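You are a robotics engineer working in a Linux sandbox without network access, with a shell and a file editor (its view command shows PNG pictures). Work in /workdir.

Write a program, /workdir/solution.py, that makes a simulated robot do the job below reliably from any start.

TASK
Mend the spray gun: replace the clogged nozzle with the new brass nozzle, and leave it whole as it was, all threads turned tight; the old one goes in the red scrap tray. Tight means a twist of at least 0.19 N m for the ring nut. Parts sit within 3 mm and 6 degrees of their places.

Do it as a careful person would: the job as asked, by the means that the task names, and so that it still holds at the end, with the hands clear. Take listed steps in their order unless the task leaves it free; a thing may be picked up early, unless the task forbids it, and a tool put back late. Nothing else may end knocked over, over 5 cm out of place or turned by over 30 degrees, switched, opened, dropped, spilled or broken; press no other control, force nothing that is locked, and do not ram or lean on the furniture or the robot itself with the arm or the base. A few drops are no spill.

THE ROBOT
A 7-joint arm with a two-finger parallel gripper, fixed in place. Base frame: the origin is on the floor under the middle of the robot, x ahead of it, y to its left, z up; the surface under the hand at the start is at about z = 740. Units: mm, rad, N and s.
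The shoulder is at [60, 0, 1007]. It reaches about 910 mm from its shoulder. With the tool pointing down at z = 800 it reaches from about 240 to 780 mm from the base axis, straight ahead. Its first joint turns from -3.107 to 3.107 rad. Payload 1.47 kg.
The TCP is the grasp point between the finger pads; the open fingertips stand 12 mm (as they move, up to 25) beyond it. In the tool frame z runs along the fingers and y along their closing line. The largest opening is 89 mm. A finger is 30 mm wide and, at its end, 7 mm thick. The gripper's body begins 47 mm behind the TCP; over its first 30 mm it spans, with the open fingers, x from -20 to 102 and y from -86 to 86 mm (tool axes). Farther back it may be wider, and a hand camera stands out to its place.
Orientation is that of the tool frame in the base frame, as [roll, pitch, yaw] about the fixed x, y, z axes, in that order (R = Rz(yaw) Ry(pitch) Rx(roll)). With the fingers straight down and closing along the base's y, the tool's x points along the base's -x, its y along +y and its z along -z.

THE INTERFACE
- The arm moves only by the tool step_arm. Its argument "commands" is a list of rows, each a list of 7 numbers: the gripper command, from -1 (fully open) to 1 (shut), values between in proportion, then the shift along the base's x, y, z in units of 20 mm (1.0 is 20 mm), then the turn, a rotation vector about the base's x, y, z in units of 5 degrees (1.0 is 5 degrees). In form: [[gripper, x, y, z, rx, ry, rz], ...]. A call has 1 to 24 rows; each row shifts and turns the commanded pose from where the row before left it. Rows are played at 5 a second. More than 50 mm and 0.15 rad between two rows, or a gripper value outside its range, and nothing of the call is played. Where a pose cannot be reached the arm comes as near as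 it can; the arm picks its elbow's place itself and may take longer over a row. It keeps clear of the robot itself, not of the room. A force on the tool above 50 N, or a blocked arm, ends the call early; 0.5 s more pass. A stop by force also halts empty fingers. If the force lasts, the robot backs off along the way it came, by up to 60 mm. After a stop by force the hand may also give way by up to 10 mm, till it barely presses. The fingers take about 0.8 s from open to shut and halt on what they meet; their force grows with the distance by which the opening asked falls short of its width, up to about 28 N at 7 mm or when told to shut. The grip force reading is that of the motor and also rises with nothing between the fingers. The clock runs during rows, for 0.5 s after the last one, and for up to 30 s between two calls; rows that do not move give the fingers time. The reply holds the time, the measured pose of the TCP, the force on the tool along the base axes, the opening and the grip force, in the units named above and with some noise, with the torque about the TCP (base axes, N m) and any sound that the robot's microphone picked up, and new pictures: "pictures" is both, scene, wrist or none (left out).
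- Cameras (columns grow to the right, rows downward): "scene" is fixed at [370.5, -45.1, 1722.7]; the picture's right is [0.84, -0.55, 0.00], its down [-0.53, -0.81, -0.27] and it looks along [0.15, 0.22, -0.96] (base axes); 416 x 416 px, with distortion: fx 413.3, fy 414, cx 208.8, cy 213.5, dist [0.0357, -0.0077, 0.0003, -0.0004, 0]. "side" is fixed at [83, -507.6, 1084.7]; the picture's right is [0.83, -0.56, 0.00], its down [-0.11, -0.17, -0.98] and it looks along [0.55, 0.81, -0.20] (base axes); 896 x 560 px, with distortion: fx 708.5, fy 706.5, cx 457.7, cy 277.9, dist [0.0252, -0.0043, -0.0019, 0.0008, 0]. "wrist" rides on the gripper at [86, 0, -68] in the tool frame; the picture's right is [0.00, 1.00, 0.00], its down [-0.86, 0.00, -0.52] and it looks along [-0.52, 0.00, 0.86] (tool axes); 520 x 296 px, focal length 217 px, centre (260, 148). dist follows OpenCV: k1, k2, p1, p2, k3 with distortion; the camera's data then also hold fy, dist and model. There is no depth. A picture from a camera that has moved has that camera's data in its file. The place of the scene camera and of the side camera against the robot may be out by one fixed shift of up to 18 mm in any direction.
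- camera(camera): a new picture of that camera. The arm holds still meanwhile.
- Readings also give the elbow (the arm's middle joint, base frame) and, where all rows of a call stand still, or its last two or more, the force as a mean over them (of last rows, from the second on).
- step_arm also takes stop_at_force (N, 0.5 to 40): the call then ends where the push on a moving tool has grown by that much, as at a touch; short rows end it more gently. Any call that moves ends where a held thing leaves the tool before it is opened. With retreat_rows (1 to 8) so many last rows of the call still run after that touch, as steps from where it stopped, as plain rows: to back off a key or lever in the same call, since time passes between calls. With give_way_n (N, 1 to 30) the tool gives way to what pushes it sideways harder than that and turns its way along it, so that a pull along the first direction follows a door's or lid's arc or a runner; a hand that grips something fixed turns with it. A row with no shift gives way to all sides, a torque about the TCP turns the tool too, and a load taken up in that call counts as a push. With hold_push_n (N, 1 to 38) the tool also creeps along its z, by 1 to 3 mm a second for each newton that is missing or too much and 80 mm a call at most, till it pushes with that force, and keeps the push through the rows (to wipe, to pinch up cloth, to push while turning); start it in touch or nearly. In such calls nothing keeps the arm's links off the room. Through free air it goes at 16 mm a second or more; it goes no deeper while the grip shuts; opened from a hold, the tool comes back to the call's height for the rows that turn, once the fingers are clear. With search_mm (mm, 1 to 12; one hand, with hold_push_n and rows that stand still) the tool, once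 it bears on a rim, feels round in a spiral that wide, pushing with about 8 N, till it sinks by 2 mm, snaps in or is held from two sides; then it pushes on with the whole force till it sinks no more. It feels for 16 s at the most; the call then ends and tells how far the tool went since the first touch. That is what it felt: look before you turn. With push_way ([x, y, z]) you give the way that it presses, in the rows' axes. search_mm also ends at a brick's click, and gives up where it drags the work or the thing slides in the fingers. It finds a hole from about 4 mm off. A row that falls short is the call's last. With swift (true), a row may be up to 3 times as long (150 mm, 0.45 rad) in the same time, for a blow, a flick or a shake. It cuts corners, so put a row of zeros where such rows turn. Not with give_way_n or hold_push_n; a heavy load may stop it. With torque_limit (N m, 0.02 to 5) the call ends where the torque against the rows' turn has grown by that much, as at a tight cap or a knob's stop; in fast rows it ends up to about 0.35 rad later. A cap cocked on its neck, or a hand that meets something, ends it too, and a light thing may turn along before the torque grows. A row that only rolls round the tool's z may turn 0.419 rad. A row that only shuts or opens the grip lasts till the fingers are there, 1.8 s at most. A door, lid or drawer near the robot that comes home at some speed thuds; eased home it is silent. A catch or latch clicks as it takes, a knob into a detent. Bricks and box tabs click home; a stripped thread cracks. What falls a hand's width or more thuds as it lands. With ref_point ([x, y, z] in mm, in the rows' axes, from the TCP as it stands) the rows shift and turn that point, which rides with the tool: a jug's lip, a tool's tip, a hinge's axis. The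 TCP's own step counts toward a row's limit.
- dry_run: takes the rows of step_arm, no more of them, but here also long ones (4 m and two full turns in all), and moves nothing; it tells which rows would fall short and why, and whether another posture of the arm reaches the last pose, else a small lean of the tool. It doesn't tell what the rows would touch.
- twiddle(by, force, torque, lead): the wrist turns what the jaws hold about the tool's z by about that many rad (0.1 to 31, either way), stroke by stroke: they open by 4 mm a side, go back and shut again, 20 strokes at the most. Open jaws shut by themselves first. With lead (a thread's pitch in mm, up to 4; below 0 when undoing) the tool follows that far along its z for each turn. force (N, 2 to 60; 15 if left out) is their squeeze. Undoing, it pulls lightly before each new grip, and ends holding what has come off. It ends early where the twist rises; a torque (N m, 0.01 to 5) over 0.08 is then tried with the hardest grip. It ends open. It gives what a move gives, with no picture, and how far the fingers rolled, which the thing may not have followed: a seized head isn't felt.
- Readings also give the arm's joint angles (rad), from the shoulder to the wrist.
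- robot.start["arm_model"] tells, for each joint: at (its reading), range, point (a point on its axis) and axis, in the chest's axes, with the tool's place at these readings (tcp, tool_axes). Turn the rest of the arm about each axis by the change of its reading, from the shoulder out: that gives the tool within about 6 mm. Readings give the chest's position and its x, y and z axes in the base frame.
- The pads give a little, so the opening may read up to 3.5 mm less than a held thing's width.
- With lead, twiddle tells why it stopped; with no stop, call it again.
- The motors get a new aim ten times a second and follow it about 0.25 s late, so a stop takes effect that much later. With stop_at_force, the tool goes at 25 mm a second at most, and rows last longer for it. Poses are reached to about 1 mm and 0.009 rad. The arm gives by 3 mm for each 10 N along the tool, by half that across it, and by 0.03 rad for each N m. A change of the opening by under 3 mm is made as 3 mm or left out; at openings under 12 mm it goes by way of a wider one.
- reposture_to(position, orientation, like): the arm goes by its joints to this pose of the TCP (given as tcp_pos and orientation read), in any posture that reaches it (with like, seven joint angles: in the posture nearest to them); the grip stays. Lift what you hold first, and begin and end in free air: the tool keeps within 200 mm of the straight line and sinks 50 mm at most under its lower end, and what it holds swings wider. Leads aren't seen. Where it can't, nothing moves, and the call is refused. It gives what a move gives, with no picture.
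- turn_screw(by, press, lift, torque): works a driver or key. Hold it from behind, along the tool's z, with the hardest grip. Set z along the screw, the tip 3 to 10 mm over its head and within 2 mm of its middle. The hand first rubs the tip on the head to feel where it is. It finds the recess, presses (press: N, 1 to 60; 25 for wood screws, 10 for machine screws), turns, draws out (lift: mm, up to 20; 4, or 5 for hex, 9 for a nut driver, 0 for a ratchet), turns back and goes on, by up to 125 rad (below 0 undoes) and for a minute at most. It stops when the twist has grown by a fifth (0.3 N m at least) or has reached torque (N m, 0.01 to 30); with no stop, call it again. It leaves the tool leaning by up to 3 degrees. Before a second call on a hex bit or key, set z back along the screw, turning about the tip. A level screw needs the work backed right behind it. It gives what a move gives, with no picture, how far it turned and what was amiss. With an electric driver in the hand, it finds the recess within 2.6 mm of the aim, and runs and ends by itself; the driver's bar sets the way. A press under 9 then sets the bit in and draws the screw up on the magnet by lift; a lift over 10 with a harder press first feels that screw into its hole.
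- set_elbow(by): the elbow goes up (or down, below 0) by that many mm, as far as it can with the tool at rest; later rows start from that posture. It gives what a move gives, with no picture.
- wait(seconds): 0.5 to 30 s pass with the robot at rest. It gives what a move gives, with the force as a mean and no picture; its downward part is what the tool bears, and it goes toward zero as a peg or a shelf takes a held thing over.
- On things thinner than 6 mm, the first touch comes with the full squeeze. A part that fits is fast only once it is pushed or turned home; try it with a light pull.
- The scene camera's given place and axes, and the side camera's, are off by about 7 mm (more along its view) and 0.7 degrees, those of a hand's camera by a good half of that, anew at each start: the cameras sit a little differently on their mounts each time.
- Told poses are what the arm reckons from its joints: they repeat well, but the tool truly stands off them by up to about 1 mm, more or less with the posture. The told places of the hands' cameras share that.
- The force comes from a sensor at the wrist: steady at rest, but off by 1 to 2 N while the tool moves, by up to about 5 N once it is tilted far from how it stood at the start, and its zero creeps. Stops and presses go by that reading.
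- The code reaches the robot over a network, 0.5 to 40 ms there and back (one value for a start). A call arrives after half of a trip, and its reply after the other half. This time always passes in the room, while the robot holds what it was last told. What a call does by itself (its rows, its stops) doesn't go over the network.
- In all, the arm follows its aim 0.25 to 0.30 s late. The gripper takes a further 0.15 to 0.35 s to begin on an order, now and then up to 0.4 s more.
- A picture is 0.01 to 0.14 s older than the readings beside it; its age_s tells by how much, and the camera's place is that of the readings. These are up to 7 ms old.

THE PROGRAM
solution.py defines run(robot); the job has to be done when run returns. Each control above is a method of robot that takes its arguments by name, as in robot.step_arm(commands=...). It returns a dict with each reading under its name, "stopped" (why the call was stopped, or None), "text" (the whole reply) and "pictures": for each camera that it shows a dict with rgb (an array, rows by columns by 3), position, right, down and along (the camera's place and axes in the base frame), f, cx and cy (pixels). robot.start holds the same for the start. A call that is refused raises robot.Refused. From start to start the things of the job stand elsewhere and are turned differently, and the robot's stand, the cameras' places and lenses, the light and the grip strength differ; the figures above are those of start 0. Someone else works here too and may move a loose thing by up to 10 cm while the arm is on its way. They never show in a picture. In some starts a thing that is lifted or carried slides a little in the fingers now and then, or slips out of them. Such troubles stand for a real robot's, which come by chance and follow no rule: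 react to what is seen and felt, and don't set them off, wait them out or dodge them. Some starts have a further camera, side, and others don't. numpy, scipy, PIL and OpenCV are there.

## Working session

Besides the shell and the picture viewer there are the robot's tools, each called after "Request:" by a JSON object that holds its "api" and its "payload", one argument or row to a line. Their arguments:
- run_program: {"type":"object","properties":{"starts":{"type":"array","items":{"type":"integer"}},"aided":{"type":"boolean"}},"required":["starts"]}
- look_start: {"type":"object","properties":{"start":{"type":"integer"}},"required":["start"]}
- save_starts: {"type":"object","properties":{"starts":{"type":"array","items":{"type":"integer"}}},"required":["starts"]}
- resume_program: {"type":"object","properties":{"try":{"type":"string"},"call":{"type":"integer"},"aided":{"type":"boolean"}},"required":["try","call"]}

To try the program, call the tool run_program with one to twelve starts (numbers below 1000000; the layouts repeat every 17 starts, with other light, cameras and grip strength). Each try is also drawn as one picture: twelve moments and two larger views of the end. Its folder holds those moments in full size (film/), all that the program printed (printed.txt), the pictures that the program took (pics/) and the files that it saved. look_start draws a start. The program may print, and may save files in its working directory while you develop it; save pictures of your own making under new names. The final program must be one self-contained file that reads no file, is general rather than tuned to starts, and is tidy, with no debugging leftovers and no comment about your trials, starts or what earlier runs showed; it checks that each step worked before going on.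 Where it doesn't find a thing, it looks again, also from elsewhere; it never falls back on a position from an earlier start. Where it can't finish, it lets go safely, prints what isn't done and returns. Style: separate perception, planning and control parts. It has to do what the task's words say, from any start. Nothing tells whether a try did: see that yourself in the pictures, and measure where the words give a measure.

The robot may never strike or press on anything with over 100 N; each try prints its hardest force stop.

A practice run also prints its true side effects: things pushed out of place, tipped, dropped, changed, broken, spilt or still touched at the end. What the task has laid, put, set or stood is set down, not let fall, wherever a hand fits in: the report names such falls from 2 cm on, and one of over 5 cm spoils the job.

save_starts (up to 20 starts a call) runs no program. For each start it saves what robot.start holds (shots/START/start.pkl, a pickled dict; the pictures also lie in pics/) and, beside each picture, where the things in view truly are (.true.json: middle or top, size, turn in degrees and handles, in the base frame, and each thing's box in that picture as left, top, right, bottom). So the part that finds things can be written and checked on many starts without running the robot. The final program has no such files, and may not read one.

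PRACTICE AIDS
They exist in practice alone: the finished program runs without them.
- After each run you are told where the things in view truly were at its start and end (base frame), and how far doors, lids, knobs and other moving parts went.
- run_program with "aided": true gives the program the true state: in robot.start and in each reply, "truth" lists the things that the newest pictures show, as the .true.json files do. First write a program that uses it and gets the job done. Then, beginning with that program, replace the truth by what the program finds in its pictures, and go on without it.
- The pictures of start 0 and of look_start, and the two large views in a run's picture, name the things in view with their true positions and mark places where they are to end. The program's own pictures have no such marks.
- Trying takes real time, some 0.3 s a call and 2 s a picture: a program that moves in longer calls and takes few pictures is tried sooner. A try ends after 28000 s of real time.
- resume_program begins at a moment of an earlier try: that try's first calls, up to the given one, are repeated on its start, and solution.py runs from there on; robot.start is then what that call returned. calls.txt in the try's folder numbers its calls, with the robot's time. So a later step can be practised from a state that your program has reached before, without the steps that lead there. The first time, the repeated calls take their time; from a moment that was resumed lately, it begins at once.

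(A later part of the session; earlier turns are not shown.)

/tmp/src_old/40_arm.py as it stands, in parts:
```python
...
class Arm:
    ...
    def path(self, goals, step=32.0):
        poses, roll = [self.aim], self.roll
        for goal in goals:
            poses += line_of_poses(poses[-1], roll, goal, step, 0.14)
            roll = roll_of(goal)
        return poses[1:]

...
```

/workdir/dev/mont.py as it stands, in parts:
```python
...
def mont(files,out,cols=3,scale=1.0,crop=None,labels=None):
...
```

View /workdir/runs/040_start227/film.png

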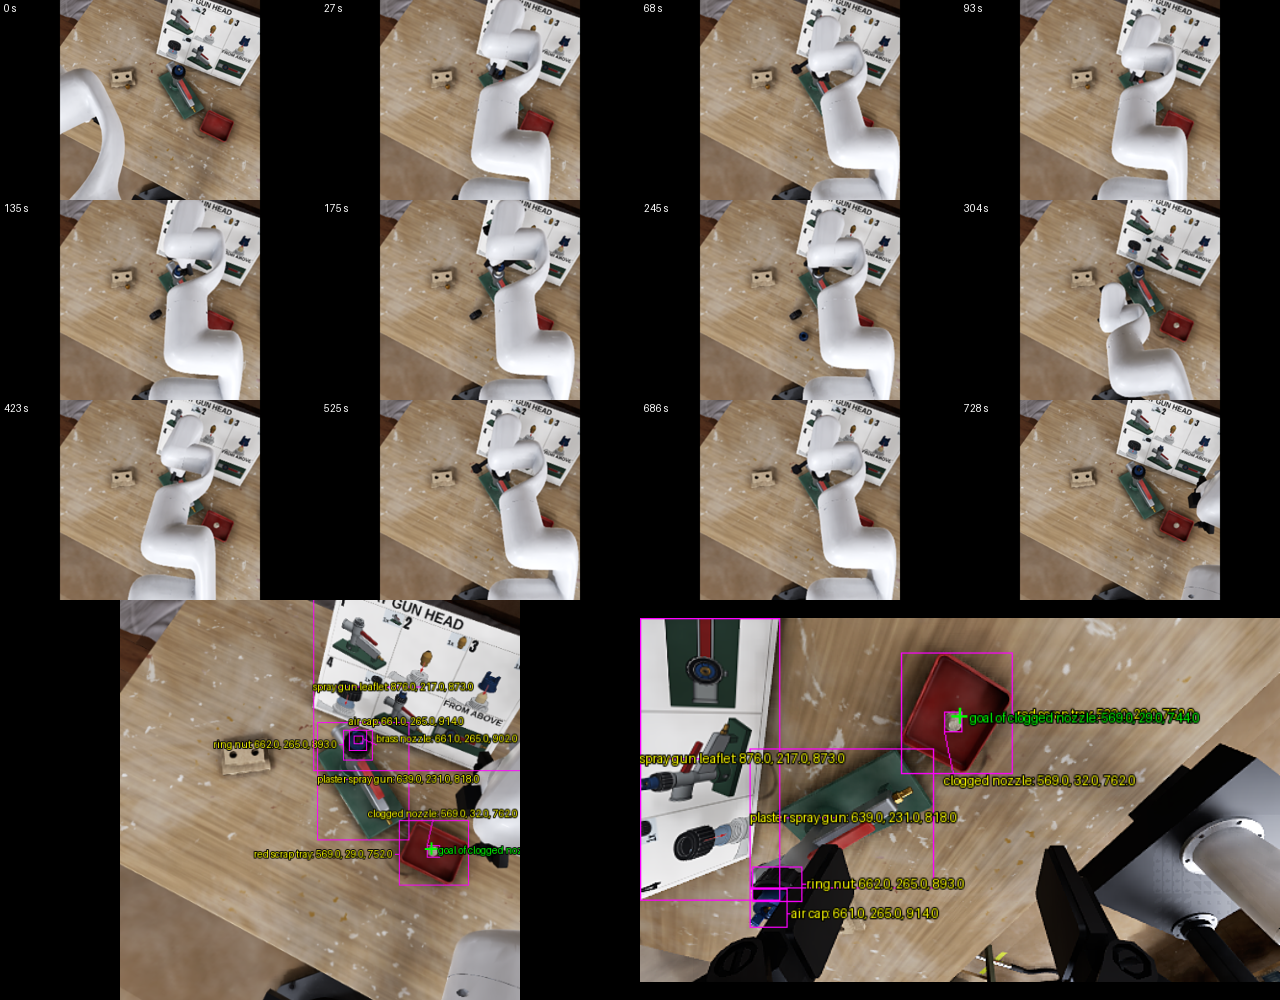

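```bash
cd /workdir && ls runs/040_start227/pics | grep png | tr '\n' ' '; echo; awk '{print $1,$2}' runs/040_start227/calls.txt | awk 'NR%10==0' | tr '\n' ';'; cat dev/mont.py
```

```text
000_scene.png 000_side.png 000_wrist.png 002_wrist.png 003_scene.png 006_wrist.png 009_wrist.png 011_wrist.png 014_wrist.png 016_wrist.png 019_wrist.png 021_wrist.png 024_wrist.png 027_wrist.png 029_wrist.png 034_wrist.png 088_wrist.png 091_wrist.png 093_wrist.png 096_wrist.png 098_wrist.png 101_wrist.png 105_wrist.png 114_wrist.png 117_wrist.png 121_wrist.png 129_wrist.png 136_wrist.png 138_wrist.png 145_wrist.png 148_wrist.png 152_wrist.png 154_wrist.png 158_wrist.png 165_wrist.png 168_wrist.png 171_wrist.png 173_wrist.png 177_wrist.png 188_wrist.png 191_wrist.png 195_wrist.png 206_wrist.png 208_wrist.png 211_wrist.png 219_wrist.png 222_wrist.png 268_wrist.png 270_wrist.png 273_wrist.png 320_wrist.png 323_wrist.png 326_wrist.png 332_wrist.png 336_wrist.png 339_wrist.png 341_wrist.png 344_wrist.png 352_wrist.png 355_wrist.png 408_wrist.png 410_wrist.png 413_wrist.png 
10 13.6;20 36.8;30 63.0;40 79.1;50 95.3;60 110.5;70 131.5;80 156.6;90 181.0;100 205.1;110 227.4;120 245.0;130 267.3;140 283.9;150 309.2;160 332.1;170 351.5;180 375.4;190 391.9;200 413.1;210 436.2;220 450.2;230 463.3;240 484.8;250 501.6;260 517.7;270 536.2;280 564.1;290 584.9;300 604.5;310 627.0;320 646.0;330 667.1;340 690.5;350 699.1;360 709.3;import sys
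from PIL import Image, ImageDraw
def mont(files,out,cols=3,scale=1.0,crop=None,labels=None):
    ims=[Image.open(f) if isinstance(f,str) else Image.fromarray(f) for f in files]
    if crop: ims=[im.crop(crop) for im in ims]
    ims=[im.resize((int(im.width*scale),int(im.height*scale)),Image.BICUBIC) for im in ims]
    w=max(i.width for i in ims); h=max(i.height for i in ims)
    M=Image.new('RGB',(w*min(cols,len(ims)),h*((len(ims)+cols-1)//cols))); d=ImageDraw.Draw(M)
    for k,im in enumerate(ims):
        M.paste(im,((k%cols)*w,(k//cols)*h))
        lab=labels[k] if labels else (files[k].split('/')[-1] if isinstance(files[k],str) else str(k))
        d.text(((k%cols)*w+3,(k//cols)*h+3),lab,fill=(255,255,0),font_size=14)
    M.save(out)
if __name__=='__main__':
    mont(sys.argv[4:],sys.argv[1],int(sys.argv[2]),float(sys.argv[3]))
```

```bash
cd /workdir && P=runs/040_start227/pics; python -c "
import sys; sys.path.insert(0,'dev')
from mont import mont
mont(['$P/%s_wrist.png'%k for k in ('188','191','195','206','208','219','222','268','270','323','326','408')],'dev/m227.png',4,2.0,crop=(180,60,340,220))"
```

```text
(no output)
```

View /workdir/dev/m227.png

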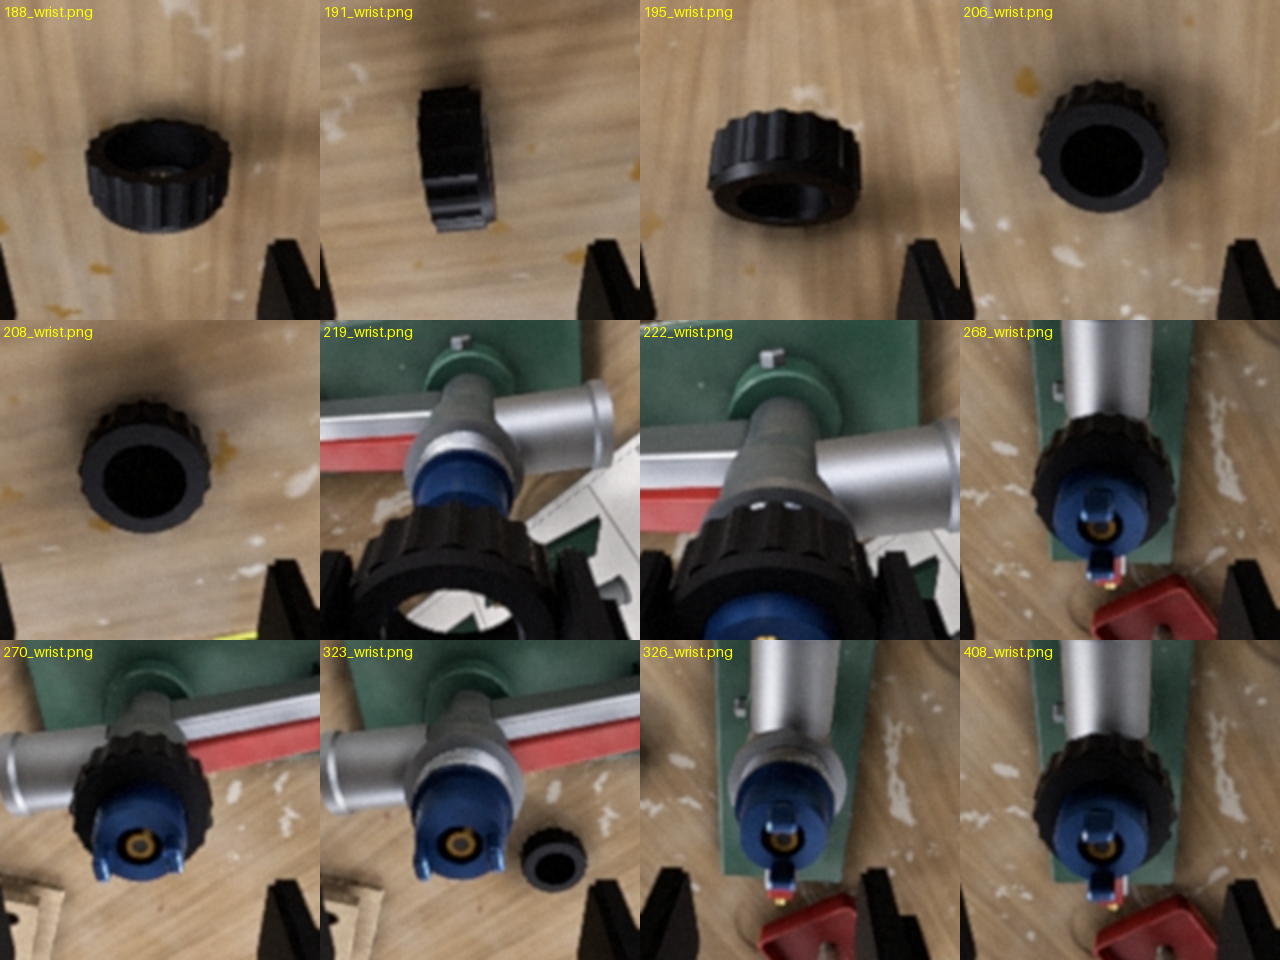

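```bash
cd /workdir && cmp solution.py runs/040_start235/solution.py && cmp solution.py dev/final_040.py && echo identical; grep -c "the spray gun is mended" runs/040_*/printed.txt | tr '\n' ' '; echo; grep -n "TIGHT" solution.py
```

```text
identical
runs/040_start224/printed.txt:1 runs/040_start225/printed.txt:1 runs/040_start226/printed.txt:1 runs/040_start227/printed.txt:1 runs/040_start228/printed.txt:1 runs/040_start229/printed.txt:1 runs/040_start230/printed.txt:1 runs/040_start231/printed.txt:1 runs/040_start232/printed.txt:1 runs/040_start233/printed.txt:1 runs/040_start234/printed.txt:1 runs/040_start235/printed.txt:1 
1443:TIGHT = 0.30          # the twist that it is given
1444:TIGHT_ENOUGH = 0.22   # the least that counts, with a margin for the sensor
1844:            if most > TIGHT - 0.015:
1932:            self.tight = self.screw_on() and self.tighten() >= TIGHT_ENOUGH
```

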